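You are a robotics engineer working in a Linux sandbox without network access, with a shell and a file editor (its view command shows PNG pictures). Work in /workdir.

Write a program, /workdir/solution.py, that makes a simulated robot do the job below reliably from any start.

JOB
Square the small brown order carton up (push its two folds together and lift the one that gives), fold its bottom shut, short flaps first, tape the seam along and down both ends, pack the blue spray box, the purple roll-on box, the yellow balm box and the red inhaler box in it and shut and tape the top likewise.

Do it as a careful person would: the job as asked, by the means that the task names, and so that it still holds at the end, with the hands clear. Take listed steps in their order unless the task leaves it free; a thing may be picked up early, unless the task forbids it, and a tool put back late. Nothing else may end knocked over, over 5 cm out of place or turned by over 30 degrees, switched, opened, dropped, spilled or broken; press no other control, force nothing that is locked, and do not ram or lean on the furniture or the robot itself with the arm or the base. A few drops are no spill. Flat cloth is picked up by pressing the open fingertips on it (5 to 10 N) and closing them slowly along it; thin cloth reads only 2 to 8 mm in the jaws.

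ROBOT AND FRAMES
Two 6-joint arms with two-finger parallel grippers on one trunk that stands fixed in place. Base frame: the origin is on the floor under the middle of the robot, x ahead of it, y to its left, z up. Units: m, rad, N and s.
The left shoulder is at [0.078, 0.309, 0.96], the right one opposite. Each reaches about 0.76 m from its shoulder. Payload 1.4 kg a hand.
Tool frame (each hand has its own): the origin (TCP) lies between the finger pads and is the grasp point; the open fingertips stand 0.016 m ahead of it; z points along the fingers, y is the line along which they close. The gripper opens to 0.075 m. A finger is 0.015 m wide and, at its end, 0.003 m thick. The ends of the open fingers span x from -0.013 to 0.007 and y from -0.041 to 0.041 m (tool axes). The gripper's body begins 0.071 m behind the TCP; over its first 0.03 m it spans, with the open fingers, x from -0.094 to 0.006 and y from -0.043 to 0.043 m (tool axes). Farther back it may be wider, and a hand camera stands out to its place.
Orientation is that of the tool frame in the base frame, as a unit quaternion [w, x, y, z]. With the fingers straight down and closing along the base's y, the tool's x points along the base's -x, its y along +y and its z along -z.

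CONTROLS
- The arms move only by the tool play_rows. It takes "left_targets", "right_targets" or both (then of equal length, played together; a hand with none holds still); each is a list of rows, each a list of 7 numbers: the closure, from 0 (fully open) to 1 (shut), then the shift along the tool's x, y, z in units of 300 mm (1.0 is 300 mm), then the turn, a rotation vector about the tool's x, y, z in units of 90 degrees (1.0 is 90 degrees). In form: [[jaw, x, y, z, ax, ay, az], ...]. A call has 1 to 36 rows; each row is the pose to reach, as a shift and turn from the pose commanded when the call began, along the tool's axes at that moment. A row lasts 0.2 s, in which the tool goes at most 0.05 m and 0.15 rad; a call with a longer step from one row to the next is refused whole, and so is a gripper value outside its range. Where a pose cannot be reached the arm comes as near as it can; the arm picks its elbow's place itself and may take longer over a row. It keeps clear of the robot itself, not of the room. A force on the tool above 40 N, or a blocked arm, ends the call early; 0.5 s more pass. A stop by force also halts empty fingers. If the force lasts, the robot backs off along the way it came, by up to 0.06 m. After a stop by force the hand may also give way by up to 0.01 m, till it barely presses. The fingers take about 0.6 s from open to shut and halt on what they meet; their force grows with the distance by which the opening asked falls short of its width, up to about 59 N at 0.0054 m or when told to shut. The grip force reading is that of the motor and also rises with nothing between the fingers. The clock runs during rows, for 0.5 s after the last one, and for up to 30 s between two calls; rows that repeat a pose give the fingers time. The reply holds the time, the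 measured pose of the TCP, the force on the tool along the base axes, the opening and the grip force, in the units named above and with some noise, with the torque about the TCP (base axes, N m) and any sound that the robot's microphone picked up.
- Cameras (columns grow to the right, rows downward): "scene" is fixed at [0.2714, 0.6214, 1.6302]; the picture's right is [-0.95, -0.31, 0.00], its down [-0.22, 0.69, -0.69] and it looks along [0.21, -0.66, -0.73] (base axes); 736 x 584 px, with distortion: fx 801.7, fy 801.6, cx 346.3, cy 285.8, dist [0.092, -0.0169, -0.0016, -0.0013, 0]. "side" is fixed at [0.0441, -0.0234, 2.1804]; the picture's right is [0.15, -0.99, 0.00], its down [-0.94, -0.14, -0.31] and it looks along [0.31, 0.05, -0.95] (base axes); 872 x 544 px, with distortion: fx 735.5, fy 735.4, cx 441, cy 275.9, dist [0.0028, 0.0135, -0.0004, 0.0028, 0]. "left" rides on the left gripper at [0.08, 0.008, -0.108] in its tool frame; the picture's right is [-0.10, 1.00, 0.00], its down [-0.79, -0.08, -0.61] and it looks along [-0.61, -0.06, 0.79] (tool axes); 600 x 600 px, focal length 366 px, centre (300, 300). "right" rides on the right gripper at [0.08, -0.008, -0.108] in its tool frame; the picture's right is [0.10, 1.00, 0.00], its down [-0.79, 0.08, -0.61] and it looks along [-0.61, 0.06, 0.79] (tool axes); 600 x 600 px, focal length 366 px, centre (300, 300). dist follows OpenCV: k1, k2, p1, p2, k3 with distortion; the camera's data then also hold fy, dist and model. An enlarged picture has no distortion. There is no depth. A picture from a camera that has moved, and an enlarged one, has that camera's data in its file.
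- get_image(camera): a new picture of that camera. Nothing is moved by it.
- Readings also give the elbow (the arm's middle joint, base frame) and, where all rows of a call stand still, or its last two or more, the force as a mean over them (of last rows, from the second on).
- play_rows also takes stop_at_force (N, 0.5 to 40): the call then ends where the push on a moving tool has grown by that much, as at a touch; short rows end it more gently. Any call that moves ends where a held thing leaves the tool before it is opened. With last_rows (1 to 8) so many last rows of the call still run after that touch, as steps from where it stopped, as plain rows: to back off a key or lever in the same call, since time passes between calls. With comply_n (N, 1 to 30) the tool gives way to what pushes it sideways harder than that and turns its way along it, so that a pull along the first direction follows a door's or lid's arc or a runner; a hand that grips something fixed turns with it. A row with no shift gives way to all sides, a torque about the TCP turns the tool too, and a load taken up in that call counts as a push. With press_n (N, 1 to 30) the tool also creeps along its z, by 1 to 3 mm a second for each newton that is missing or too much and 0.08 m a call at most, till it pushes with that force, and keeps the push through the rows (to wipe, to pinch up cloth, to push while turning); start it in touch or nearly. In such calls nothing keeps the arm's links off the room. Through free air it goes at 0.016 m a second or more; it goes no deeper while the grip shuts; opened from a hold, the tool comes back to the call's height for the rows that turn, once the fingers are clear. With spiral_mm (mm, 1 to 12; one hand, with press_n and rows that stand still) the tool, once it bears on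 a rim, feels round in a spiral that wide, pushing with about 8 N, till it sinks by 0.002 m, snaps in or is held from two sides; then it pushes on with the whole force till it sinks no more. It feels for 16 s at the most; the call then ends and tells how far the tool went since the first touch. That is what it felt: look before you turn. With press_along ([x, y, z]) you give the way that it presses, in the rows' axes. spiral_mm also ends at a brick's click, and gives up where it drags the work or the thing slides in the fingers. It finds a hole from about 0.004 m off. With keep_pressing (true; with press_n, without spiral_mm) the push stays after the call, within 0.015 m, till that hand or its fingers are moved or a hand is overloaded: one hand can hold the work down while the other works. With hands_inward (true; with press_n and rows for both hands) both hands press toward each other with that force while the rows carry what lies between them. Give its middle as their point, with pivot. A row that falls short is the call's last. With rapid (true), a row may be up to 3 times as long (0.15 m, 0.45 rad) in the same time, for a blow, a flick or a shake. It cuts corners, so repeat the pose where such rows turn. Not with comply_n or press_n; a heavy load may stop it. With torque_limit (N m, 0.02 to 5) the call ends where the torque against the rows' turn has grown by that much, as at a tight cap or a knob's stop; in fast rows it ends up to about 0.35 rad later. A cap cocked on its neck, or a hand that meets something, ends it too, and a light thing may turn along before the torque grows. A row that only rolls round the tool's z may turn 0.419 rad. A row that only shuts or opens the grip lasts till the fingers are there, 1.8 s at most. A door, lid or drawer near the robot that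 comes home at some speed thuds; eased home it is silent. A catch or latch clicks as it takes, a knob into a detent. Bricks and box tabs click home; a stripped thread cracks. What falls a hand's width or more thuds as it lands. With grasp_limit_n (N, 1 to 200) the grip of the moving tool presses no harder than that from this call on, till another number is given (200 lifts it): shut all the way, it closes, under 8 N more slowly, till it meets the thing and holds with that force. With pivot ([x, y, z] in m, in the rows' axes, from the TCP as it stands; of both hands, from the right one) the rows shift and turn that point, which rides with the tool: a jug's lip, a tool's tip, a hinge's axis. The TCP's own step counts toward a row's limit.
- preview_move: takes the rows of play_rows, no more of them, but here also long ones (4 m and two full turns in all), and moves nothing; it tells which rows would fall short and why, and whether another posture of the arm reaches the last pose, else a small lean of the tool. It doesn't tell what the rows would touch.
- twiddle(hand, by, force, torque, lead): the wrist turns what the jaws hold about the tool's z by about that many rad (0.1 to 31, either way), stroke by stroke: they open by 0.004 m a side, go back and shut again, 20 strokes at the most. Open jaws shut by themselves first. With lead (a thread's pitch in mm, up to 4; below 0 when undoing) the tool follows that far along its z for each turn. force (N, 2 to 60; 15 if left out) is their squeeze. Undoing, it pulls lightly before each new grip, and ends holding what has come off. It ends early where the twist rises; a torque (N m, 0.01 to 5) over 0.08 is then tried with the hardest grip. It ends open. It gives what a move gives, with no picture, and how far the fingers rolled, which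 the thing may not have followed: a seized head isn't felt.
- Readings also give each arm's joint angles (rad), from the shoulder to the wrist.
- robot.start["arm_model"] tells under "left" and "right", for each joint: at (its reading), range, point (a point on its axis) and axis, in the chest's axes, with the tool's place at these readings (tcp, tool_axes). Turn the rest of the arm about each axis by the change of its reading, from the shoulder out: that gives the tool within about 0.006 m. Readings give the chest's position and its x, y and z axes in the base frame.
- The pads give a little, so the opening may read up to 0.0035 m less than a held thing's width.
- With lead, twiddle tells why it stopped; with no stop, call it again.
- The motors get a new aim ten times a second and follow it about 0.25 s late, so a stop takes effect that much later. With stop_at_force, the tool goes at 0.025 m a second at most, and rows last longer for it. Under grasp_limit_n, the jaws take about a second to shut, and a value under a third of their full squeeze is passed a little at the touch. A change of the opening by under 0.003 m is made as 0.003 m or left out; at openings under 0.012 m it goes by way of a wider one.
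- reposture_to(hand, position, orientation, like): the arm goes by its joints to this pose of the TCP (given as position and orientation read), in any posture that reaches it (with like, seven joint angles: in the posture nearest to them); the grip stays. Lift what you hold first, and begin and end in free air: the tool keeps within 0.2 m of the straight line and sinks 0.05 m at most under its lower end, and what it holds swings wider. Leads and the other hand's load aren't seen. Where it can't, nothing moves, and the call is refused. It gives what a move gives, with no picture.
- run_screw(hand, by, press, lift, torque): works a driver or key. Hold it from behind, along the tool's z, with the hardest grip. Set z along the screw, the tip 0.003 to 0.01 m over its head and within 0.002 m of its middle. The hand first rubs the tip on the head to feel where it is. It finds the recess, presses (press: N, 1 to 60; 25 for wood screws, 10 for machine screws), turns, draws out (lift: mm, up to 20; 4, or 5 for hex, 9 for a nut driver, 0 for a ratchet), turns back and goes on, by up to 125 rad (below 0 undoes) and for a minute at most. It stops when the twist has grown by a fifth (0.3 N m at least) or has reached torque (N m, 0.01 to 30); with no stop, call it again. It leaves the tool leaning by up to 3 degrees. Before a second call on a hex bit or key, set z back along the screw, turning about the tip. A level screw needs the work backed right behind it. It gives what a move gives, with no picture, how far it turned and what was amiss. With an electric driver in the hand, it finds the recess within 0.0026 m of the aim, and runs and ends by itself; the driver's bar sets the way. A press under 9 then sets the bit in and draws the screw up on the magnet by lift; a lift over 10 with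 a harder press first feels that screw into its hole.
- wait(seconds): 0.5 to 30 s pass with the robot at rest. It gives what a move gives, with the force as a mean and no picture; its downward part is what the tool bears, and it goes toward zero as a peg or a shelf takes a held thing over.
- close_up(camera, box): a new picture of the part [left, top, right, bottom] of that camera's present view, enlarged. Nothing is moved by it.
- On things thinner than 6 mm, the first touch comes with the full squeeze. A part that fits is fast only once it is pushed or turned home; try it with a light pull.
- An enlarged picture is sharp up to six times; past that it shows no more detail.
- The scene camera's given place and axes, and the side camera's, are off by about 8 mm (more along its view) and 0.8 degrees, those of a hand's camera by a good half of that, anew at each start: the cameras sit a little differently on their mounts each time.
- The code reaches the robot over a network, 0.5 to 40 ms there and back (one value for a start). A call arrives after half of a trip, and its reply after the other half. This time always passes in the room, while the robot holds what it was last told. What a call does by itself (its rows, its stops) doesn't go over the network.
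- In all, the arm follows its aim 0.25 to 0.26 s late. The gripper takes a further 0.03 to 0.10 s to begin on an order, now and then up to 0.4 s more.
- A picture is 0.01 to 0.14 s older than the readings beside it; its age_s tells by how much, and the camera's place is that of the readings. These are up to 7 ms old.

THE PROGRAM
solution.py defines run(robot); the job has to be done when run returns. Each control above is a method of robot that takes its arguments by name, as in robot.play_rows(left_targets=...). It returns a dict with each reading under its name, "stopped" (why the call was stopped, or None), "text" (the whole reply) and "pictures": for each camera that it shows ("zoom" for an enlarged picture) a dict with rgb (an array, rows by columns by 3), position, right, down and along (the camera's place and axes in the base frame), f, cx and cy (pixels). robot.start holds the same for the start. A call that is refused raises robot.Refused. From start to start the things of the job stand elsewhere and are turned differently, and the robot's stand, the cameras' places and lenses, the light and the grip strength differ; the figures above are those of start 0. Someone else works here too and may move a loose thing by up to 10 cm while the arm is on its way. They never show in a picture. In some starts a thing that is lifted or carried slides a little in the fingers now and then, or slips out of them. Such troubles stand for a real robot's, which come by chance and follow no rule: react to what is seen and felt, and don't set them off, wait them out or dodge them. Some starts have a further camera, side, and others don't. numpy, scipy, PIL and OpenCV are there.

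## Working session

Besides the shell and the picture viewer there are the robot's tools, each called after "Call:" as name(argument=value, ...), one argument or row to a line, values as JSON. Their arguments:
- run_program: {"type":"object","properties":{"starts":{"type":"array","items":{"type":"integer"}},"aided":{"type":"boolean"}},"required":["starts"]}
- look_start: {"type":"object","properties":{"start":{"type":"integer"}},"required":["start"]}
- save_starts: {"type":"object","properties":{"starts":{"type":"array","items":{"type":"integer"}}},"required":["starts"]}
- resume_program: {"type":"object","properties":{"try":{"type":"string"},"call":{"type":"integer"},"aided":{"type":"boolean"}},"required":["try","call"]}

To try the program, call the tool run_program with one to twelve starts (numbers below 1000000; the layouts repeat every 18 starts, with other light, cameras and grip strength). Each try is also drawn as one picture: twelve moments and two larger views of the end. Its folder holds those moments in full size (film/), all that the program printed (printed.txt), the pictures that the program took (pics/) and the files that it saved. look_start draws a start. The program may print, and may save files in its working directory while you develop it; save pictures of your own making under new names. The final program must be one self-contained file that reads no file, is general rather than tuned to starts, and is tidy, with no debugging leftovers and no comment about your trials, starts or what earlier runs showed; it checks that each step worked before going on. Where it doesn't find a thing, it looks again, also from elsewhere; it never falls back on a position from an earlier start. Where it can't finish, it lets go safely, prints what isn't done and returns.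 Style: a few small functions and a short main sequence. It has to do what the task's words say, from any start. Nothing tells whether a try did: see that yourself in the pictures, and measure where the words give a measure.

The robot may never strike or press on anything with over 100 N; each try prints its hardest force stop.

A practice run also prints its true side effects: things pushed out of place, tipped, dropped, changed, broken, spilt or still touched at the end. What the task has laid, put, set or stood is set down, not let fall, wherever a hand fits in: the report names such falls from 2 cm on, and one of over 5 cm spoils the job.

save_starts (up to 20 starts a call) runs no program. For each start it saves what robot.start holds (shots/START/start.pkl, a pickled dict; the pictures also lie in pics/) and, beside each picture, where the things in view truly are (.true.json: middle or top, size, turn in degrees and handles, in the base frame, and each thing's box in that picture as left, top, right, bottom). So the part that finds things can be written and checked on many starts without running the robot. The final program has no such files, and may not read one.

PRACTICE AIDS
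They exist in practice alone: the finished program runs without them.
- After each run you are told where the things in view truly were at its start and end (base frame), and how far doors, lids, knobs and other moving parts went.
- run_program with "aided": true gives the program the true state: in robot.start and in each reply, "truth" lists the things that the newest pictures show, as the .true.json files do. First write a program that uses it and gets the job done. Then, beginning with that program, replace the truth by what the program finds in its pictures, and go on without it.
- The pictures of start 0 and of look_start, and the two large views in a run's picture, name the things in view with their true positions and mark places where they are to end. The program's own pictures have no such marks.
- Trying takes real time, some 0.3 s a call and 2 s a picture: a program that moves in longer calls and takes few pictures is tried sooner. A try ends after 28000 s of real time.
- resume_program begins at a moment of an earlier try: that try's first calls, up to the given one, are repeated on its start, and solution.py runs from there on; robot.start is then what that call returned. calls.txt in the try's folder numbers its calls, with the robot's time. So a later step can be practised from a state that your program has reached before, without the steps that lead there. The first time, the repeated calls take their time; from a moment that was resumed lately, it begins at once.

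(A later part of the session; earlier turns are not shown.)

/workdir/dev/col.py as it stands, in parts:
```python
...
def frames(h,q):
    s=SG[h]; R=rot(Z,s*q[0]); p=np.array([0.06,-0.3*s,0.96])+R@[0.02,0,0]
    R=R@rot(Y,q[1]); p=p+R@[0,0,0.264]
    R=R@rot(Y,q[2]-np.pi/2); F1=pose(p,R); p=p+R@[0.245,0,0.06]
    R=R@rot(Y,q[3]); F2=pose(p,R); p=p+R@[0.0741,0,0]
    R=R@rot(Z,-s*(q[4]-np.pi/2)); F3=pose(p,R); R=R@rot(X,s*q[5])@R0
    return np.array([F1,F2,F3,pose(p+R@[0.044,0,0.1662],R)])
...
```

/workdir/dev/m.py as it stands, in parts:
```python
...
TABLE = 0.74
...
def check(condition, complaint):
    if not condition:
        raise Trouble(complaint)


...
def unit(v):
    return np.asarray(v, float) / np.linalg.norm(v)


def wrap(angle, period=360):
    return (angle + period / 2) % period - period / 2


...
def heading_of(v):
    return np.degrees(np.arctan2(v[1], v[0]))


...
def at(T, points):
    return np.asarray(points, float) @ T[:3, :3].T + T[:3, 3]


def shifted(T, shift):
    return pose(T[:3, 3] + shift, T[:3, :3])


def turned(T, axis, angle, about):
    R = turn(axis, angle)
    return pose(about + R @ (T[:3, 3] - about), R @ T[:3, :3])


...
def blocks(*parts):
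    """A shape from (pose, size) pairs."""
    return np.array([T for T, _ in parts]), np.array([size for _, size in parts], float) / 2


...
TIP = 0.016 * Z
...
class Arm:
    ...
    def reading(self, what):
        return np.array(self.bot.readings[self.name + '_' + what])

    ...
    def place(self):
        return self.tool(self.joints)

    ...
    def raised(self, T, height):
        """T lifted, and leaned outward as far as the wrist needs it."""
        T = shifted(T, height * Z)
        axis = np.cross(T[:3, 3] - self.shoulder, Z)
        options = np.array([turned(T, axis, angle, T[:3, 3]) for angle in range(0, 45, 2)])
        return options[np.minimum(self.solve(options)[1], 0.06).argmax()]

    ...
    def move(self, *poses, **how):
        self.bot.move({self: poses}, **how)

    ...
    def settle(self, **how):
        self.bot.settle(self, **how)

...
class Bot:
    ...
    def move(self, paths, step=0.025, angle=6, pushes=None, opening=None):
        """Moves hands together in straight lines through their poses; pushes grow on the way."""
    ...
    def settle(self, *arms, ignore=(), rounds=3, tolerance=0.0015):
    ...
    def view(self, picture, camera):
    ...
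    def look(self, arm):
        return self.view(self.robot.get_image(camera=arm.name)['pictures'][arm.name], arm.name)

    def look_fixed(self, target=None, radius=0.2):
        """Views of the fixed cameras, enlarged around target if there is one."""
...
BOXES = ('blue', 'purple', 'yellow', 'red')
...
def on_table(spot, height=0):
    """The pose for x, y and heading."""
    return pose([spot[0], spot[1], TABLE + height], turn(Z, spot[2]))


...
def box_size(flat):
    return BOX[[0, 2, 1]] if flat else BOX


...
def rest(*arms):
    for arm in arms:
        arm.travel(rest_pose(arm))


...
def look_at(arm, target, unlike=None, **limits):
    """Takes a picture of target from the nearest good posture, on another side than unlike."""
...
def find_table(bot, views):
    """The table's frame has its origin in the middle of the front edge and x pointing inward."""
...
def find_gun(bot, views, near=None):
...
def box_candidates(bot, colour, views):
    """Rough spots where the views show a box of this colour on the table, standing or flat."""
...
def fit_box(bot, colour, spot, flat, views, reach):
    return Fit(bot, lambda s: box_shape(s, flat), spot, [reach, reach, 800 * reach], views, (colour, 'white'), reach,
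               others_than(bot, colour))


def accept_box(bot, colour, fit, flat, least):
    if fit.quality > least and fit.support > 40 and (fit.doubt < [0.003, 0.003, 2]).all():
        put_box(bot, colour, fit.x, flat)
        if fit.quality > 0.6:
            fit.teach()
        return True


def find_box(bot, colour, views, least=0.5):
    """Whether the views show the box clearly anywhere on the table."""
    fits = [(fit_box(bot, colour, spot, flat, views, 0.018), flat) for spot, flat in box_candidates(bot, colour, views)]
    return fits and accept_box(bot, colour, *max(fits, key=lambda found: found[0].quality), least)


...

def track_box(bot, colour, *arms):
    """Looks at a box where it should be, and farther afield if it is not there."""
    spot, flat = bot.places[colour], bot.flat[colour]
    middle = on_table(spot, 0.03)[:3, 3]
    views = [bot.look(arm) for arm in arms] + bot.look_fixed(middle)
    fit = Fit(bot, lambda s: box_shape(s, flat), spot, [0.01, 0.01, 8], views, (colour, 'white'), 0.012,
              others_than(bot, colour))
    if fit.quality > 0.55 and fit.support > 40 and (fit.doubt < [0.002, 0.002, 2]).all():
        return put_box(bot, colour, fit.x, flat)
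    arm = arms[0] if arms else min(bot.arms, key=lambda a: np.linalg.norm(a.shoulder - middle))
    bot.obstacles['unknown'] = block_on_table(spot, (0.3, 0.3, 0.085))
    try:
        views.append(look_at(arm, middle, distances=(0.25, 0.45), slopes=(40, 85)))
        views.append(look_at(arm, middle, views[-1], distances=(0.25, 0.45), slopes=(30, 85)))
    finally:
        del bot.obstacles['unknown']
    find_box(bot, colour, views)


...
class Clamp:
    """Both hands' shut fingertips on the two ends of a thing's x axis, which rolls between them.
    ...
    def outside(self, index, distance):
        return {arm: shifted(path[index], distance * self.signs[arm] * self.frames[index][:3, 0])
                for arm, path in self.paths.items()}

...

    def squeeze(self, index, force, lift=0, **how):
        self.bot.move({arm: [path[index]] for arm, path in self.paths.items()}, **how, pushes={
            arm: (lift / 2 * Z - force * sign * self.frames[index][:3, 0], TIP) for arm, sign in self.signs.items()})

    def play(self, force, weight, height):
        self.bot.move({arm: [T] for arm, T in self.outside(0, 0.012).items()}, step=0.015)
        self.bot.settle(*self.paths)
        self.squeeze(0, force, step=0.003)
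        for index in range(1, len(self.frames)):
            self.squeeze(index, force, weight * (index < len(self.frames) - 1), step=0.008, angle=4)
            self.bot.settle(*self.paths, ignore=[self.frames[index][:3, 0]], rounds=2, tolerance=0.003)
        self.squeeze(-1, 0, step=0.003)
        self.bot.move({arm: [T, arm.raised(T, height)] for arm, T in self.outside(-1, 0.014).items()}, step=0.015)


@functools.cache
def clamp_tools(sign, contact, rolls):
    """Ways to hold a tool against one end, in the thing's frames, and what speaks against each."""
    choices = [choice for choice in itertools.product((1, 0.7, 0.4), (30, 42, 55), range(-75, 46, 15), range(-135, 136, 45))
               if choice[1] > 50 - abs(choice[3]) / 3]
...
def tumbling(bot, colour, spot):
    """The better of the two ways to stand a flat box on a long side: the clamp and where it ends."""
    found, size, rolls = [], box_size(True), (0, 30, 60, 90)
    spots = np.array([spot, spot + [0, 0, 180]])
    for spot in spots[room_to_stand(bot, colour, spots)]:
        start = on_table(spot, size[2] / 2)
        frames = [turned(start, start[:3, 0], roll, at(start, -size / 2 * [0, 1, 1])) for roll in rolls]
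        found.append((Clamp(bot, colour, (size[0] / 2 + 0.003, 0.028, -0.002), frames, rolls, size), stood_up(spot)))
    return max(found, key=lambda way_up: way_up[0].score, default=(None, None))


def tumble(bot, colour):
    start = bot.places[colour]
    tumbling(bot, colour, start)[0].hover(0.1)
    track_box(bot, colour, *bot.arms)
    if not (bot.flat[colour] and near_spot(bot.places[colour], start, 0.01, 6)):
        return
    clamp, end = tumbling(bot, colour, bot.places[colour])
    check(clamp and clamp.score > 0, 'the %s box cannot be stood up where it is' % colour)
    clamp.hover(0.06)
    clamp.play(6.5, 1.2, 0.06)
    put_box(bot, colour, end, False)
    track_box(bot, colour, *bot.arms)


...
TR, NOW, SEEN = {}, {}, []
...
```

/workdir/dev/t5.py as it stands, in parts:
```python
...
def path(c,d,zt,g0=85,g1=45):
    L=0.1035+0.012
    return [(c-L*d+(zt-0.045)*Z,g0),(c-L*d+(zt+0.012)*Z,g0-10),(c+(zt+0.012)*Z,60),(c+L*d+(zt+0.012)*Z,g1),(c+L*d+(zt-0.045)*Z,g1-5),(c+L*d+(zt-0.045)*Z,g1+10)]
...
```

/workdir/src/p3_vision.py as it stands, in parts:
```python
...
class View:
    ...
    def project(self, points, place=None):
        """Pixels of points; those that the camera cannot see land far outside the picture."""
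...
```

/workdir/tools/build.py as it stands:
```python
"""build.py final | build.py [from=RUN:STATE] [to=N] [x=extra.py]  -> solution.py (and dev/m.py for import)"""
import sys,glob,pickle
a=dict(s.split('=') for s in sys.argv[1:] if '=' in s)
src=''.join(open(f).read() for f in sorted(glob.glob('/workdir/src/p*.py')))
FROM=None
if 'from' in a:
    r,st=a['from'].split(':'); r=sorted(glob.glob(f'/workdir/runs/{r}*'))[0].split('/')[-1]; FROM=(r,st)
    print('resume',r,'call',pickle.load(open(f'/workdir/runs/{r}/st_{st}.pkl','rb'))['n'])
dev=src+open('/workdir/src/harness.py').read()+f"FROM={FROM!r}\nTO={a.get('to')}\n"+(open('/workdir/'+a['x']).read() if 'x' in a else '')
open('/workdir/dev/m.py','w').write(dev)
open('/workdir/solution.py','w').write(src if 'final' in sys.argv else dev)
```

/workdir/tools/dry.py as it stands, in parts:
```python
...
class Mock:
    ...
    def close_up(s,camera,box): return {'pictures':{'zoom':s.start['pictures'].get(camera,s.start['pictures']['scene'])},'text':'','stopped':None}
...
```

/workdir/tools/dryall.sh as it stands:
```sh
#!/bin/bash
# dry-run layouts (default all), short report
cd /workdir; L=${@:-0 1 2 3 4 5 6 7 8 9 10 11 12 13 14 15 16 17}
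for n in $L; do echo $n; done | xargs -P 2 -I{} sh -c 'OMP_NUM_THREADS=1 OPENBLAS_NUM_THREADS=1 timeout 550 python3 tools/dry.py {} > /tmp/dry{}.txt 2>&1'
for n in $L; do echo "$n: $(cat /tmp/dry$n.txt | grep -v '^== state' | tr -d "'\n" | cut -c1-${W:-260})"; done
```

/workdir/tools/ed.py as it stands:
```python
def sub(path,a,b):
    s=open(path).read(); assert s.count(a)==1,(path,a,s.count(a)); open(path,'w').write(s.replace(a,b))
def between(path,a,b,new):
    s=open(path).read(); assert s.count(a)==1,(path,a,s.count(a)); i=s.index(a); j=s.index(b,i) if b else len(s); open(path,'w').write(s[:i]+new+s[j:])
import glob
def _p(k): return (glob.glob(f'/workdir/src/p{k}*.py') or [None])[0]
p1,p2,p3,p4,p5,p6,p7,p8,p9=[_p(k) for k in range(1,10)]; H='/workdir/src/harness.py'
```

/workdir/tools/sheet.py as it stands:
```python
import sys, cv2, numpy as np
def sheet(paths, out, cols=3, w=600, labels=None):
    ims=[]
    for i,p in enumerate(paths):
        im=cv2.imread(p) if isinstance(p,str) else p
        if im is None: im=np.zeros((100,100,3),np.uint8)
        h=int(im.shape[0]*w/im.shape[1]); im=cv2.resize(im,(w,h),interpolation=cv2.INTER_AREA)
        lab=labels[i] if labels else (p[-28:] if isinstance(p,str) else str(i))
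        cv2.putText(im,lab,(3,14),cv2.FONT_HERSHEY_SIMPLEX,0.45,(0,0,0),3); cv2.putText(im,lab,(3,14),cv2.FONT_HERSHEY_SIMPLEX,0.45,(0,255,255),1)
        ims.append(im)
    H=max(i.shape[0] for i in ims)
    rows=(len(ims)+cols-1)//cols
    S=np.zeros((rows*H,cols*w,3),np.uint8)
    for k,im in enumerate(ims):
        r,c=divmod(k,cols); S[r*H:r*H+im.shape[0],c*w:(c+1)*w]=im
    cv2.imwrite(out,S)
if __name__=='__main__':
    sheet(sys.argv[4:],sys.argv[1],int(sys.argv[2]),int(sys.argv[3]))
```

```bash
cd /workdir; python3 - <<'E'
import sys; sys.path.insert(0,'tools')
from ed import *
sub(p4,'def find_box(bot, colour, views, least=0.5):','def find_box(bot, colour, views):')
sub(p4,'key=lambda found: found[0].quality), least)','key=lambda found: found[0].quality), 0.45)')
between(p4,'def track_box(',None,
'''def look_round(bot, target, slopes):
    """Two close views of target by the nearer arm, which keeps above all boxes, and the fixed views."""
    arm, known = min(bot.arms, key=lambda a: np.linalg.norm(a.shoulder - target)), dict(bot.obstacles)
    bot.obstacles.setdefault('unknown', blocks((bot.table, (2, 2, 0.18))))
    try:
        views = [look_at(arm, target, distances=(0.25, 0.45), slopes=slopes)]
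        views.append(look_at(arm, target, views[0], distances=(0.25, 0.45), slopes=slopes))
        rest(*bot.arms)
    finally:
        bot.obstacles = known
    return views + bot.look_fixed()


def search_box(bot, colour, views):
    """Finds a box in the views, or else in new ones."""
    for slopes in ((45, 85), (30, 60), (65, 88), None):
        if find_box(bot, colour, views):
            return
        check(slopes, 'the %s box is not to be found' % colour)
        spots = [spot for spot, _ in box_candidates(bot, colour, views)] + [bot.places.get(colour, [0.45, 0.1])]
        views = look_round(bot, np.r_[spots[0][:2], TABLE + 0.03], slopes)


def track_box(bot, colour, *arms):
    """Looks at a box where it should be, and farther afield if it is not there."""
    spot, flat = bot.places[colour], bot.flat[colour]
    views = [bot.look(arm) for arm in arms] + bot.look_fixed(on_table(spot, 0.03)[:3, 3])
    if not accept_box(bot, colour, fit_box(bot, colour, spot, flat, views, 0.012), flat, 0.55):
        search_box(bot, colour, views)


def survey(bot):
    """Finds the table, the leaflet, the tape gun and the boxes."""
    carton, views = on_table(bot.places['carton']), bot.look_fixed()
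    for arm in bot.arms:
        target = np.r_[0.9 * bot.places['carton'][0], carton[1, 3] - 0.33 * arm.side, TABLE]
        views.append(look_at(arm, target, distances=(0.33, 0.45), slopes=(50, 85)))
        views.append(look_at(arm, target, views[-1], distances=(0.33, 0.45), slopes=(45, 85)))
        rest(arm)
    find_table(bot, views)
    find_gun(bot, views)
    for colour in [colour for colour in BOXES if not find_box(bot, colour, views)]:
        search_box(bot, colour, views)
    del bot.obstacles['unknown']


''')
between(p5,'    def squeeze(self','@functools.cache',
'''    def squeeze(self, index, force, lift=0, **how):
        """Pushes toward the other hand's tips, since the soft arms would else slip past each other."""
        left, right = self.bot.arms
        axis = self.frames[index][:3, :3] @ self.frames[max(index - 1, 0)][:3, :3].T @ unit(
            at(right.place, TIP) - at(left.place, TIP))
        self.bot.move({arm: [path[index]] for arm, path in self.paths.items()}, **how,
                      pushes={arm: (lift / 2 * Z - force * arm.side * axis, TIP) for arm in self.paths})

    def play(self, force, weight, height):
        self.bot.move({arm: [T] for arm, T in self.outside(0, 0.012).items()}, step=0.015)
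        self.bot.settle(*self.paths)
        self.squeeze(0, force, step=0.003)
        for index in range(1, len(self.frames)):
            self.squeeze(index, force, weight * (index < len(self.frames) - 1), step=0.008, angle=4)
        self.squeeze(len(self.frames) - 1, 0, step=0.003)
        self.bot.move({arm: [T, arm.raised(T, height)] for arm, T in self.outside(-1, 0.014).items()}, step=0.015)


''')
sub(p5,'box_size(True), (0, 30, 60, 90)','box_size(True), (0, 15, 35, 55, 75, 90)')
sub(p5,'''        frames = [turned(start, start[:3, 0], roll, at(start, -size / 2 * [0, 1, 1])) for roll in rolls]
''','''        frames = [shifted(turned(start, start[:3, 0], roll, at(start, -size / 2 * [0, 1, 1])), 0.003 * (0 < roll < 90) * Z)
                  for roll in rolls]
''')
sub(p5,'clamp.play(6.5, 1.2, 0.06)','clamp.play(4.5, 1.2, 0.06)')
E
cat > x/a.py <<'E'
LOG=[]
def boxinfo(c):
    t=next((v for k,v in NOW.items() if k.startswith(c)),None); return t
_sq=Clamp.squeeze; _in=Clamp.__init__; _tu=tumble; CUR=[None,0]
def tumble(bot,c):
    CUR[0]=c; CUR[1]+=1
    if CUR[1]>5: raise RuntimeError('enough')
    _tu(bot,c)
def sq(self,index,force,*a,**k):
    _sq(self,index,force,*a,**k); bot=self.bot; F=self.frames[index]
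    v=bot.view(bot.robot.close_up(camera='scene',box=np.r_[bot.fixed['scene'].project(F[:3,3])-[100,80],bot.fixed['scene'].project(F[:3,3])+[100,80]].astype(int).tolist())['pictures']['zoom'],'scene'); t=boxinfo(CUR[0])
    cv2.imwrite(f'my_{bot.robot.n:04d}.jpg', v.rgb[..., ::-1].clip(0,255).astype(np.uint8))
    R=self.frames[0][:3,:3]
    LOG.append('%d i%d '%(bot.robot.n,index)+' '.join('%s%s'%(a.name[0],((at(a.place,TIP)-at(a.goal,TIP))@R*1000).round(0)) for a in bot.arms)+(' box %s yaw %.0f tilt %s'%(((t['centre']-F[:3,3])@R*1000).round(0),wrap(t['yaw']-heading_of(F[:3,0]),90),t.get('tilt')) if t else ''))
    open('log.txt','w').write('\n'.join(LOG))
Clamp.squeeze=sq
E
python3 tools/build.py to=4; W=130 tools/dryall.sh 3 4 9 13; python3 tools/build.py to=4 x=x/a.py
```

```text
3: t=266 calls=137 {arms: (0.124, [squeeze:1282]), trunkL: (0.023, [squeeze:1282]), trunkR: (0.013, [squeeze:1282]), roomL: (0.136, [
4: t=207 calls=110 {arms: (0.111, [squeeze:1282]), trunkL: (0.021, [carry_box:1438]), trunkR: (0.025, [play:1286]), roomL: (0.062, [c
9: t=267 calls=138 {arms: (0.124, [squeeze:1282]), trunkL: (0.012, [squeeze:1282]), trunkR: (0.02, [squeeze:1282]), roomL: (0.098, [r
13: t=207 calls=111 {arms: (0.111, [squeeze:1282]), trunkL: (0.022, [slide:1193]), trunkR: (0.021, [pick_box:1414]), roomL: (0.228, [r
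```

Call:
run_program(
  starts=[3,4,9,13],
  aided=true,
)

```text
start 3: the program ran to its end; ended at 337 s after 275 calls; force stops 0; side effects: none; picture: runs/069_start3/film.png
truly, at the start (base frame, m): small brown order carton middle [0.395, -0.147, 0.742], turned -108.0 degrees; blue spray box middle [0.285, 0.301, 0.757], turned 43.0 degrees; small brown order carton inside top [0.35, -0.133, 0.818], turned -108.0 degrees; purple roll-on box middle [0.448, 0.285, 0.757], turned -118.0 degrees; yellow balm box middle [0.401, 0.141, 0.757], turned 2.0 degrees; red inhaler box middle [0.385, 0.06, 0.781], turned 4.0 degrees; small brown order carton left bottom flap middle [0.319, -0.097, 0.748], turned to 0.0 degrees (shut 90.0, open 0.0); small brown order carton front bottom flap middle [0.308, -0.12, 0.742], turned to 0.0 degrees (shut 90.0, open 0.0); small brown order carton left wall middle [0.403, -0.124, 0.748], turned to 2.0 degrees (shut 90.0, open 0.0); small brown order carton back bottom flap middle [0.262, -0.262, 0.751], turned to 0.0 degrees (shut 90.0, open 0.0); small brown order carton right bottom flap middle [0.258, -0.287, 0.744], turned to -0.0 degrees (shut 90.0, open 0.0); small brown order carton back wall middle [0.349, -0.29, 0.751], turned to 178.0 degrees (shut 90.0, open 0.0); small brown order carton left top flap middle [0.486, -0.15, 0.748], turned to 0.0 degrees (shut 90.0, open 0.0); small brown order carton front top flap middle [0.482, -0.175, 0.742], turned to 0.0 degrees (shut 90.0, open 0.0); small brown order carton right wall middle [0.342, -0.314, 0.744], turned to 2.0 degrees (shut 90.0, open 0.0); carton leaflet middle [0.638, 0.12, 0.873], turned -90.0 degrees
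truly, at the end (base frame, m): small brown order carton middle [0.341, -0.18, 0.742], turned -94.0 degrees; blue spray box middle [0.285, 0.301, 0.757], turned 43.0 degrees; small brown order carton inside top [0.294, -0.176, 0.818], turned -94.0 degrees; purple roll-on box middle [0.448, 0.285, 0.757], turned -118.0 degrees; yellow balm box middle [0.363, 0.014, 0.757], turned 70.0 degrees; red inhaler box middle [0.638, -0.4, 0.781], turned 1.0 degrees; small brown order carton left top flap middle [0.43, -0.161, 0.748], turned to 0.0 degrees (shut 90.0, open 0.0); small brown order carton left wall middle [0.343, -0.155, 0.748], turned to 2.0 degrees (shut 90.0, open 0.0); small brown order carton front top flap middle [0.432, -0.186, 0.742], turned to 0.1 degrees (shut 90.0, open 0.0); carton leaflet middle [0.638, 0.12, 0.873], turned -90.0 degrees; small brown order carton left bottom flap middle [0.256, -0.148, 0.748], turned to 0.0 degrees (shut 90.0, open 0.0); small brown order carton front bottom flap middle [0.25, -0.173, 0.742], turned to 0.1 degrees (shut 90.0, open 0.0); small brown order carton back wall middle [0.33, -0.329, 0.751], turned to 178.0 degrees (shut 90.0, open 0.0); small brown order carton back top flap middle [0.421, -0.336, 0.751], turned to 0.0 degrees (shut 90.0, open 0.0); small brown order carton right top flap middle [0.415, -0.361, 0.744], turned to -0.0 degrees (shut 90.0, open 0.0); small brown order carton right wall middle [0.328, -0.354, 0.744], turned to 2.0 degrees (shut 90.0, open 0.0)
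truly, parts that move: small brown order carton left bottom flap turns from 90 (shut) to 0 (open) degrees: 0 at the start, 0 to 0 on the way, 0 at the end; small brown order carton front bottom flap turns from 90 (shut) to 0 (open) degrees: 0 at the start, 0 to 0.1 on the way, 0.1 at the end; small brown order carton left wall turns from 90 (shut) to 0 (open) degrees: 2 at the start, 2 to 2 on the way, 2 at the end; small brown order carton back bottom flap turns from 90 (shut) to 0 (open) degrees: 0 at the start, 0 to 0 on the way, 0 at the end; small brown order carton right bottom flap turns from 90 (shut) to 0 (open) degrees: -0 at the start, -0 to -0 on the way, 0 at the end; small brown order carton back wall turns from 90 (shut) to 0 (open) degrees: 178 at the start, 178 to 178 on the way, 178 at the end; small brown order carton left top flap turns from 90 (shut) to 0 (open) degrees: 0 at the start, 0 to 0 on the way, 0 at the end; small brown order carton front top flap turns from 90 (shut) to 0 (open) degrees: 0 at the start, 0 to 0.1 on the way, 0.1 at the end
done 0 get its bearings real 84s
  carton err [-2.614 -0.674  0.172]
  fixed ['scene', 'side'] offs [-0.1  0.7 -0.1 -1.2  0.3  0.1] [-0.3  0.4  0.2  2.1 -1.  -4.9]
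== state 1 call 42 t=82
done 1 find the things real 33s
  table [ 0.222 -0.163  0.   ] [0.525 0.98 ]
  blue[-4 0 -0]   purple[-3 -1 -0]   yellow[-3 -0 0]   red[-3 -0 0]   leaflet[-2 1 0]   gun[-2 -1 0] 
== state 2 call 54 t=102
done 2 slide the carton aside real 18s
  carton err [-3.128 -0.249 -0.191]
  fixed ['scene', 'side'] offs [-0.   0.7 -0.2 -1.3  0.4  0.2] [-0.3  0.4  0.2  2.1 -1.  -4.9]
== state 3 call 76 t=136
  101 carry_box right red [ 0.637 -0.399  1.183]  15s
  122 slide_box left yellow [ 0.373  0.019 79.451] flat 13s
  153 tumble yellow [ 0.37   0.017 80.332] flat 21s
  182 tumble yellow [ 0.357  0.012 72.202] flat 19s
  213 tumble yellow [ 0.359  0.014 71.931] flat 21s
  244 tumble yellow [ 0.361  0.017 70.801] flat 20s
  275 tumble yellow [ 0.361  0.014 69.788] flat 19s
FAILED at call 275 ['store_boxes:1499', 'tumble:1765'] RuntimeError('enough')
== state fail call 275 t=337

start 4: the program ran to its end; ended at 396 s after 311 calls; force stops 0; side effects: none; picture: runs/069_start4/film.png
truly, at the start (base frame, m): small brown order carton middle [0.51, -0.115, 0.742], turned -90.0 degrees; blue spray box middle [0.475, 0.265, 0.781], turned 0.0 degrees; small brown order carton inside top [0.463, -0.115, 0.818], turned -90.0 degrees; purple roll-on box middle [0.479, 0.197, 0.781], turned 0.0 degrees; yellow balm box middle [0.541, 0.129, 0.757], turned 0.0 degrees; red inhaler box middle [0.479, 0.061, 0.781], turned 0.0 degrees; small brown order carton left bottom flap middle [0.423, -0.09, 0.748], turned to 0.0 degrees (shut 90.0, open 0.0); small brown order carton front bottom flap middle [0.419, -0.115, 0.742], turned to 0.0 degrees (shut 90.0, open 0.0); small brown order carton back bottom flap middle [0.419, -0.265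, 0.751], turned to 0.0 degrees (shut 90.0, open 0.0); small brown order carton left wall middle [0.51, -0.09, 0.748], turned to 2.0 degrees (shut 90.0, open 0.0); small brown order carton back wall middle [0.51, -0.265, 0.751], turned to 178.0 degrees (shut 90.0, open 0.0); small brown order carton left top flap middle [0.597, -0.09, 0.748], turned to 0.0 degrees (shut 90.0, open 0.0); small brown order carton front top flap middle [0.601, -0.115, 0.742], turned to 0.0 degrees (shut 90.0, open 0.0)
truly, at the end (base frame, m): small brown order carton middle [0.436, -0.17, 0.742], turned -92.0 degrees; blue spray box middle [0.668, -0.246, 0.781], turned 1.0 degrees; small brown order carton inside top [0.389, -0.169, 0.818], turned -92.0 degrees; purple roll-on box middle [0.669, -0.314, 0.781], turned 0.0 degrees; yellow balm box middle [0.67, -0.174, 0.781], turned -179.0 degrees; red inhaler box middle [0.671, -0.384, 0.781], turned 0.0 degrees; small brown order carton front top flap middle [0.528, -0.173, 0.742], turned to 0.1 degrees (shut 90.0, open 0.0); small brown order carton left top flap middle [0.525, -0.148, 0.748], turned to 0.0 degrees (shut 90.0, open 0.0); small brown order carton back top flap middle [0.524, -0.323, 0.751], turned to 0.0 degrees (shut 90.0, open 0.0); small brown order carton left wall middle [0.437, -0.145, 0.748], turned to 2.0 degrees (shut 90.0, open 0.0); small brown order carton back wall middle [0.432, -0.32, 0.751], turned to 178.0 degrees (shut 90.0, open 0.0); carton leaflet middle [0.744, 0.115, 0.873], turned -90.0 degrees; small brown order carton left bottom flap middle [0.35, -0.143, 0.748], turned to 0.0 degrees (shut 90.0, open 0.0); small brown order carton front bottom flap middle [0.345, -0.168, 0.742], turned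 to 0.1 degrees (shut 90.0, open 0.0); red tape gun middle [0.549, -0.521, 0.769], turned 10.0 degrees; small brown order carton back bottom flap middle [0.341, -0.318, 0.751], turned to 0.0 degrees (shut 90.0, open 0.0)
truly, parts that move: small brown order carton left bottom flap turns from 90 (shut) to 0 (open) degrees: 0 at the start, 0 to 0 on the way, 0 at the end; small brown order carton front bottom flap turns from 90 (shut) to 0 (open) degrees: 0 at the start, 0 to 0.1 on the way, 0.1 at the end; small brown order carton back bottom flap turns from 90 (shut) to 0 (open) degrees: 0 at the start, 0 to 0 on the way, 0 at the end; small brown order carton left wall turns from 90 (shut) to 0 (open) degrees: 2 at the start, 2 to 2 on the way, 2 at the end; small brown order carton back wall turns from 90 (shut) to 0 (open) degrees: 178 at the start, 178 to 178 on the way, 178 at the end; small brown order carton left top flap turns from 90 (shut) to 0 (open) degrees: 0 at the start, 0 to 0 on the way, 0 at the end; small brown order carton front top flap turns from 90 (shut) to 0 (open) degrees: 0 at the start, 0 to 0.1 on the way, 0.1 at the end; small brown order carton back top flap turns from 90 (shut) to 0 (open) degrees: 0 at the start, 0 to 0 on the way, 0 at the end
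done 0 get its bearings real 77s
  carton err [4.966 3.265 0.378]
  fixed ['scene', 'side'] offs [-0.1  0.5  0.3  0.2 -0.1 -0.1] [-0.3  0.3  0.1 -2.3 -0.6  2.1]
== state 1 call 41 t=72
done 1 find the things real 35s
  table [ 0.328 -0.158  0.567] [0.522 0.981]
  blue[2 3 0]   purple[3 3 0]   yellow[3 4 -0]   red[4 2 1]   leaflet[5 3 0]   gun[6 4 1] 
== state 2 call 53 t=94
done 2 slide the carton aside real 18s
  carton err [5.585 1.136 0.886]
  fixed ['scene', 'side'] offs [-0.1  0.6  0.2 -0.  -0.1 -0.1] [-0.3  0.3  0.1 -2.3 -0.6  2. ]
== state 3 call 73 t=127
  96 carry_box right red [ 0.677 -0.382  0.766]  15s
  121 carry_box left purple [ 0.409 -0.017  0.642]  16s
  146 carry_box right purple [ 0.674 -0.312  0.748]  17s
  170 carry_box left blue [ 0.407 -0.015  0.406]  13s
  195 carry_box right blue [ 0.673 -0.244  1.011]  13s
  216 slide_box left yellow [  0.432   0.013 -66.24 ] flat 14s
  237 slide_box left yellow [  0.424   0.016 -73.772] flat 10s
  258 slide_box left yellow [  0.42    0.02  -86.977] flat 9s
  289 tumble yellow [ 0.478  0.023 92.634]  19s
  311 carry_box right yellow [ 0.674 -0.172  1.416]  14s
done 3 stand the boxes aside real 143s
  blue[5 2 0]   purple[5 2 1]   yellow[4 2 0]   red[6 2 1]   leaflet[5 3 0]   gun[6 4 1] 
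== state 4 call 311 t=396

start 9: the program ran to its end; ended at 24 s after 23 calls; force stops 0; side effects: none; picture: runs/069_start9/film.png
truly, at the start (base frame, m): small brown order carton middle [0.42, -0.299, 0.742], turned -81.0 degrees; blue spray box middle [0.293, 0.153, 0.757], turned 174.0 degrees; small brown order carton inside top [0.374, -0.307, 0.818], turned -81.0 degrees; purple roll-on box middle [0.425, 0.077, 0.757], turned 27.0 degrees; yellow balm box middle [0.375, -0.021, 0.781], turned 0.0 degrees; red inhaler box middle [0.44, -0.103, 0.757], turned 162.0 degrees; small brown order carton left bottom flap middle [0.33, -0.289, 0.748], turned to 0.0 degrees (shut 90.0, open 0.0); small brown order carton front bottom flap middle [0.33, -0.314, 0.742], turned to 0.0 degrees (shut 90.0, open 0.0); small brown order carton left wall middle [0.416, -0.275, 0.748], turned to 2.0 degrees (shut 90.0, open 0.0); small brown order carton left top flap middle [0.502, -0.261, 0.748], turned to 0.0 degrees (shut 90.0, open 0.0); small brown order carton back bottom flap middle [0.354, -0.462, 0.751], turned to 0.0 degrees (shut 90.0, open 0.0); small brown order carton front top flap middle [0.51, -0.285, 0.742], turned to 0.0 degrees (shut 90.0, open 0.0); brown gift tray middle [0.5, 0.35, 0.755], turned -90.0 degrees; small brown order carton back wall middle [0.444, -0.447, 0.751], turned to 178.0 degrees (shut 90.0, open 0.0); small brown order carton right bottom flap middle [0.362, -0.486, 0.744], turned to -0.0 degrees (shut 90.0, open 0.0); small brown order carton right wall middle [0.448, -0.472, 0.744], turned to 2.0 degrees (shut 90.0, open 0.0)
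truly, at the end (base frame, m): small brown order carton middle [0.42, -0.299, 0.742], turned -81.0 degrees; blue spray box middle [0.293, 0.153, 0.757], turned 174.0 degrees; small brown order carton inside top [0.374, -0.307, 0.818], turned -81.0 degrees; purple roll-on box middle [0.425, 0.077, 0.757], turned 27.0 degrees; yellow balm box middle [0.375, -0.021, 0.781], turned 0.0 degrees; red inhaler box middle [0.44, -0.103, 0.757], turned 162.0 degrees; small brown order carton left bottom flap middle [0.33, -0.289, 0.748], turned to 0.0 degrees (shut 90.0, open 0.0); small brown order carton left wall middle [0.416, -0.275, 0.748], turned to 2.0 degrees (shut 90.0, open 0.0); small brown order carton front bottom flap middle [0.33, -0.314, 0.742], turned to 0.0 degrees (shut 90.0, open 0.0); small brown order carton left top flap middle [0.502, -0.261, 0.748], turned to 0.0 degrees (shut 90.0, open 0.0); small brown order carton front top flap middle [0.51, -0.285, 0.742], turned to 0.0 degrees (shut 90.0, open 0.0); small brown order carton back bottom flap middle [0.354, -0.462, 0.751], turned to 0.0 degrees (shut 90.0, open 0.0); small brown order carton back wall middle [0.444, -0.447, 0.751], turned to 178.0 degrees (shut 90.0, open 0.0); carton leaflet middle [0.643, -0.031, 0.873], turned -91.0 degrees; small brown order carton right bottom flap middle [0.362, -0.486, 0.744], turned to -0.0 degrees (shut 90.0, open 0.0); small brown order carton right wall middle [0.448, -0.472, 0.744], turned to 2.0 degrees (shut 90.0, open 0.0)
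truly, parts that move: small brown order carton left bottom flap turns from 90 (shut) to 0 (open) degrees: 0 at the start, 0 to 0 on the way, 0 at the end; small brown order carton front bottom flap turns from 90 (shut) to 0 (open) degrees: 0 at the start, 0 to 0 on the way, 0 at the end; small brown order carton left wall turns from 90 (shut) to 0 (open) degrees: 2 at the start, 2 to 2 on the way, 2 at the end; small brown order carton left top flap turns from 90 (shut) to 0 (open) degrees: 0 at the start, 0 to 0 on the way, 0 at the end; small brown order carton back bottom flap turns from 90 (shut) to 0 (open) degrees: 0 at the start, 0 to 0 on the way, 0 at the end; small brown order carton front top flap turns from 90 (shut) to 0 (open) degrees: 0 at the start, 0 to 0 on the way, 0 at the end; small brown order carton back wall turns from 90 (shut) to 0 (open) degrees: 178 at the start, 178 to 178 on the way, 178 at the end; small brown order carton right bottom flap turns from 90 (shut) to 0 (open) degrees: -0 at the start, -0 to -0 on the way, -0 at the end
FAILED at call 23 ['calibrate:985', 'fingertip_equations:935', 'fingertip_pixels:923', 'check:25'] Trouble('the fingertips are not clearly seen')
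== state fail call 23 t=24

start 13: the program ran to its end; ended at 286 s after 164 calls; force stops 1, the hardest at 40 N; side effects: order pack is still touched; picture: runs/069_start13/film.png
truly, at the start (base frame, m): small brown order carton middle [0.476, -0.276, 0.742], turned -102.0 degrees; blue spray box middle [0.47, 0.125, 0.781], turned -7.0 degrees; small brown order carton inside top [0.43, -0.266, 0.818], turned -102.0 degrees; purple roll-on box middle [0.536, 0.041, 0.757], turned 177.0 degrees; yellow balm box middle [0.475, -0.021, 0.781], turned 0.0 degrees; red inhaler box middle [0.509, -0.097, 0.757], turned -5.0 degrees; small brown order carton left bottom flap middle [0.395, -0.234, 0.748], turned to 0.0 degrees (shut 90.0, open 0.0); small brown order carton front bottom flap middle [0.386, -0.257, 0.742], turned to 0.0 degrees (shut 90.0, open 0.0); small brown order carton left wall middle [0.481, -0.251, 0.748], turned to 2.0 degrees (shut 90.0, open 0.0); small brown order carton back bottom flap middle [0.356, -0.404, 0.751], turned to 0.0 degrees (shut 90.0, open 0.0); small brown order carton right bottom flap middle [0.354, -0.43, 0.744], turned to -0.0 degrees (shut 90.0, open 0.0); small brown order carton back wall middle [0.445, -0.423, 0.751], turned to 178.0 degrees (shut 90.0, open 0.0); small brown order carton right wall middle [0.44, -0.448, 0.744], turned to 2.0 degrees (shut 90.0, open 0.0); small brown order carton left top flap middle [0.566, -0.269, 0.748], turned to 0.0 degrees (shut 90.0, open 0.0); small brown order carton front top flap middle [0.565, -0.295, 0.742], turned to 0.0 degrees (shut 90.0, open 0.0); small brown order carton back top flap middle [0.535, -0.441, 0.751], turned to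 0.0 degrees (shut 90.0, open 0.0)
truly, at the end (base frame, m): small brown order carton middle [0.437, -0.324, 0.742], turned -92.0 degrees; blue spray box middle [0.677, -0.464, 0.781], turned 1.0 degrees; small brown order carton inside top [0.39, -0.323, 0.818], turned -92.0 degrees; purple roll-on box middle [0.536, 0.041, 0.757], turned 177.0 degrees; yellow balm box middle [0.676, -0.536, 0.781], turned 1.0 degrees; red inhaler box middle [0.513, -0.1, 0.757], turned -5.0 degrees; small brown order carton left wall middle [0.437, -0.299, 0.748], turned to 2.0 degrees (shut 90.0, open 0.0); small brown order carton left top flap middle [0.525, -0.302, 0.748], turned to 0.0 degrees (shut 90.0, open 0.0); small brown order carton front top flap middle [0.528, -0.328, 0.742], turned to 0.1 degrees (shut 90.0, open 0.0); small brown order carton left bottom flap middle [0.35, -0.296, 0.748], turned to 0.0 degrees (shut 90.0, open 0.0); small brown order carton front bottom flap middle [0.345, -0.321, 0.742], turned to 0.1 degrees (shut 90.0, open 0.0); carton leaflet middle [0.743, -0.035, 0.873], turned -92.0 degrees; small brown order carton back bottom flap middle [0.34, -0.471, 0.751], turned to 0.0 degrees (shut 90.0, open 0.0); small brown order carton back wall middle [0.432, -0.474, 0.751], turned to 178.0 degrees (shut 90.0, open 0.0); small brown order carton back top flap middle [0.523, -0.477, 0.751], turned to 0.0 degrees (shut 90.0, open 0.0); small brown order carton right wall middle [0.431, -0.5, 0.744], turned to 2.0 degrees (shut 90.0, open 0.0)
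truly, parts that move: small brown order carton left bottom flap turns from 90 (shut) to 0 (open) degrees: 0 at the start, 0 to 0 on the way, 0 at the end; small brown order carton front bottom flap turns from 90 (shut) to 0 (open) degrees: 0 at the start, 0 to 0.1 on the way, 0.1 at the end; small brown order carton left wall turns from 90 (shut) to 0 (open) degrees: 2 at the start, 2 to 2 on the way, 2 at the end; small brown order carton back bottom flap turns from 90 (shut) to 0 (open) degrees: 0 at the start, 0 to 0 on the way, 0 at the end; small brown order carton right bottom flap turns from 90 (shut) to 0 (open) degrees: -0 at the start, -0 to -0 on the way, -0 at the end; small brown order carton back wall turns from 90 (shut) to 0 (open) degrees: 178 at the start, 178 to 178 on the way, 178 at the end; small brown order carton right wall turns from 90 (shut) to 0 (open) degrees: 2 at the start, 2 to 2 on the way, 2 at the end; small brown order carton left top flap turns from 90 (shut) to 0 (open) degrees: 0 at the start, 0 to 0 on the way, 0 at the end
done 0 get its bearings real 77s
  carton err [ 4.734 -7.858  0.154]
  fixed ['scene', 'side'] offs [-0.8 -2.   0.3  2.2 -0.2  1.3] [-0.5  0.4  0.2 -2.7 -0.3  3.5]
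== state 1 call 44 t=76
done 1 find the things real 74s
  table [ 0.329 -0.321  0.377] [0.508 0.987]
  blue[5 -6 0]   purple[8 -6 -0]   yellow[6 -7 -0]   red[5 -7 0]   leaflet[1 -7 0]   gun[5 -9 0] 
== state 2 call 80 t=154
done 2 slide the carton aside real 11s
  carton err [ 1.38  -7.597  0.036]
  fixed ['scene', 'side'] offs [-0.8 -2.   0.3  2.2 -0.2  1.3] [-0.5  0.4  0.2 -2.7 -0.3  3.5]
== state 3 call 98 t=176
  123 carry_box right yellow [ 0.682 -0.549  0.686]  18s
  148 carry_box right blue [ 0.678 -0.476  0.431]  16s
   NOTE 164 ['stopped in row 3 (left hand): the force on the tool passed its limit at 40 N (the readings are from after the stop); the commanded pose is now the mea']
FAILED at call 164 ['store_boxes:1499', 'g:1742', 'slide_box:1348', 'slide:1191', 'move:349', 'move:471', 'send:438', 'take:447'] Trouble('a move ended early: stopped in row 3 (left hand): the force on the tool passed its limit at 40 N (the readings are from after the stop); the commanded pose is now the measured one')
== state fail call 164 t=286
```

```bash
cd /workdir; head -16 runs/069_start3/log.txt; echo; cat runs/069_start4/log.txt; python3 tools/sheet.py v/a.png 4 450 $(ls runs/069_start3/my_0*.jpg | head -7) $(ls runs/069_start3/my_0*.jpg | sed -n 8,12p)
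```

```text
136 i0 l[ 3. -3.  0.] r[-1.  3.  3.] box [ 1.  2. -0.] yaw 1 tilt 90
138 i1 l[14. -4.  4.] r[-16.   0.  11.] box [  2.   6. -14.] yaw 2 tilt 90
140 i2 l[18. -8.  8.] r[-18.  -0.  14.] box [  2.  17. -24.] yaw 2 tilt 90
142 i3 l[18. -7. 10.] r[-22.   0.  17.] box [  2.  31. -30.] yaw 2 tilt 90
144 i4 l[17. -8.  9.] r[-22.  -5.  16.] box [  2.  47. -30.] yaw 2 tilt 90
146 i5 l[ 14. -16.  -1.] r[-19.  -9.   9.] box [  2.  58. -24.] yaw 2 tilt 90
148 i5 l[ 5. -5.  0.] r[-6. -3.  1.] box [  2.  58. -24.] yaw 2 tilt 90
165 i0 l[12.  1.  5.] r[-15.   9.  10.] box [ 8. -3. -0.] yaw -4 tilt 90
167 i1 l[15. -3.  6.] r[-18.   0.  12.] box [  8.  -5. -14.] yaw -8 tilt 90
169 i2 l[17. -5. 10.] r[-21.   3.  17.] box [  8.   7. -24.] yaw -8 tilt 90
171 i3 l[16. -4. 10.] r[-21.  -2.  17.] box [  8.  21. -30.] yaw -8 tilt 90
173 i4 l[15. -6. 11.] r[-23.  -1.  20.] box [  8.  37. -30.] yaw -8 tilt 90
175 i5 l[ 14. -12.   0.] r[-21.  -8.  12.] box [  8.  48. -24.] yaw -8 tilt 90
177 i5 l[ 4. -5. -2.] r[-5. -1.  5.] box [  8.  48. -24.] yaw -8 tilt 90
196 i0 l[1. 2. 3.] r[ 2. -4.  3.] box [ 3. -2. -0.] yaw 1 tilt 90
198 i1 l[-10.  -3.  11.] r[36. -8. 34.] box [  4.   3. -14.] yaw -0 tilt 90

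272 i0 l[-4. -2.  6.] r[ 4. -1.  5.] box [-2.  2. -0.] yaw -0 tilt 90
274 i1 l[-5. -9.  9.] r[ 3. -1. -1.] box [-3.  3. -6.] yaw -1 tilt 79
276 i2 l[-3. -6.  7.] r[ 5. -4.  6.] box [-2.  2. -3.] yaw -0 tilt 58
278 i3 l[-4. -5.  8.] r[ 4. -4.  4.] box [-3.  5. -4.] yaw -0 tilt 39
280 i4 l[-5. -6.  7.] r[ 4. -3.  5.] box [-2.  6. -2.] yaw -0 tilt 21
282 i5 l[-4. -7.  5.] r[ 5. -8.  9.] box [-2.  4.  1.] yaw -0 tilt 3
284 i5 l[-0. -4.  7.] r[ 1. -4. 10.] box [-2.  2.  0.] yaw -1 tilt 0
```

View /workdir/v/a.png

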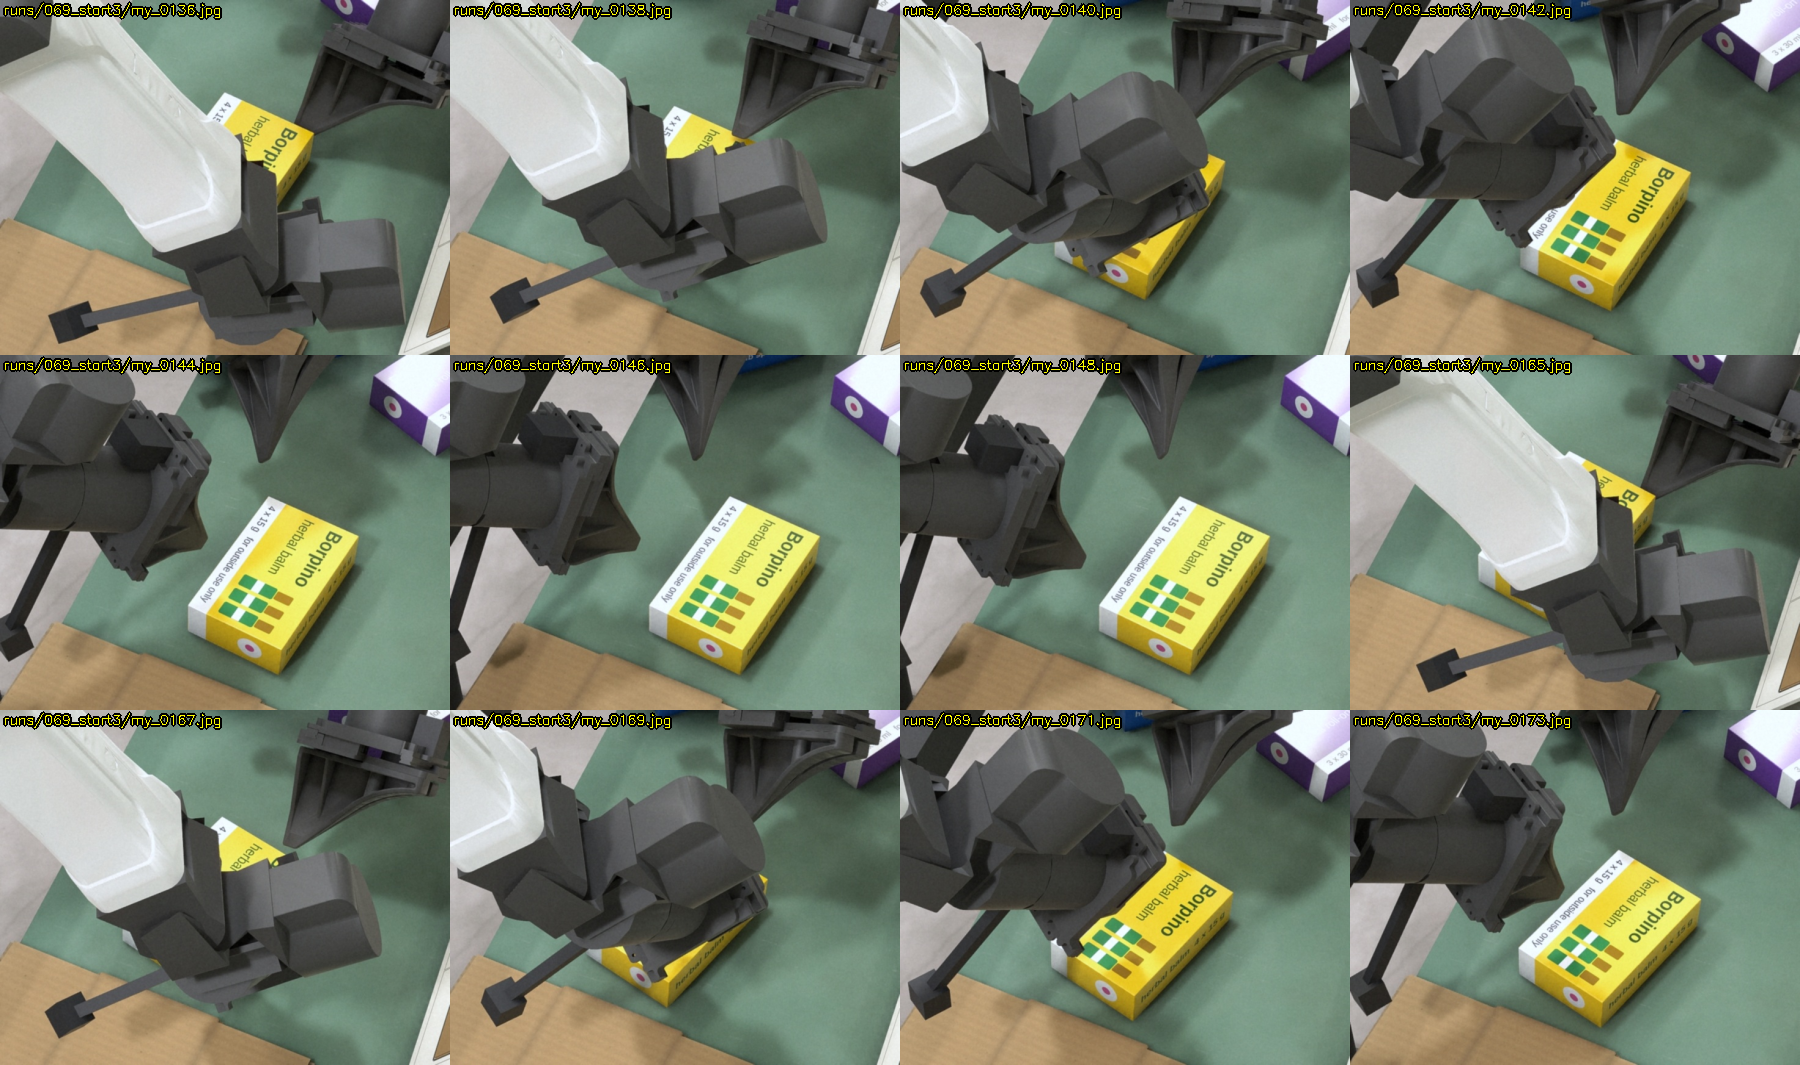

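```bash
cd /workdir; cat > x/b.py <<'E'
def extra(bot):
    c='yellow'; bot.readings=bot.robot.start
    vs=bot.look_fixed(np.r_[bot.places[c][:2],0.77],0.1)
    print(*[(a.name[0],(at(a.place,TIP)*1000).round(0),a.reading('contact_force'),a.place[:3,2],a.place[:3,0]) for a in bot.arms],sep='\n')
    for v in vs+[bot.look(a) for a in bot.arms]: cv2.imwrite(f'my_{v.camera}.jpg', v.rgb[..., ::-1].clip(0,255).astype(np.uint8))
E
python3 tools/build.py from=069_start3:c122 x=x/b.py; sed -n 123,140p runs/069_start3/calls.txt | cut -c1-100
```

```text
resume 069_start3 call 122
123 194.1 s play_rows
124 197.9 s play_rows
125 197.9 s get_image
126 197.9 s get_image
127 198.0 s close_up
128 198.1 s close_up
129 199.5 s play_rows
130 200.5 s play_rows
131 201.8 s play_rows
132 202.7 s play_rows
133 203.4 s play_rows
134 204.2 s play_rows
135 206.1 s play_rows
136 206.1 s close_up
137 207.7 s play_rows
138 207.8 s close_up
139 209.6 s play_rows
140 209.6 s close_up
```

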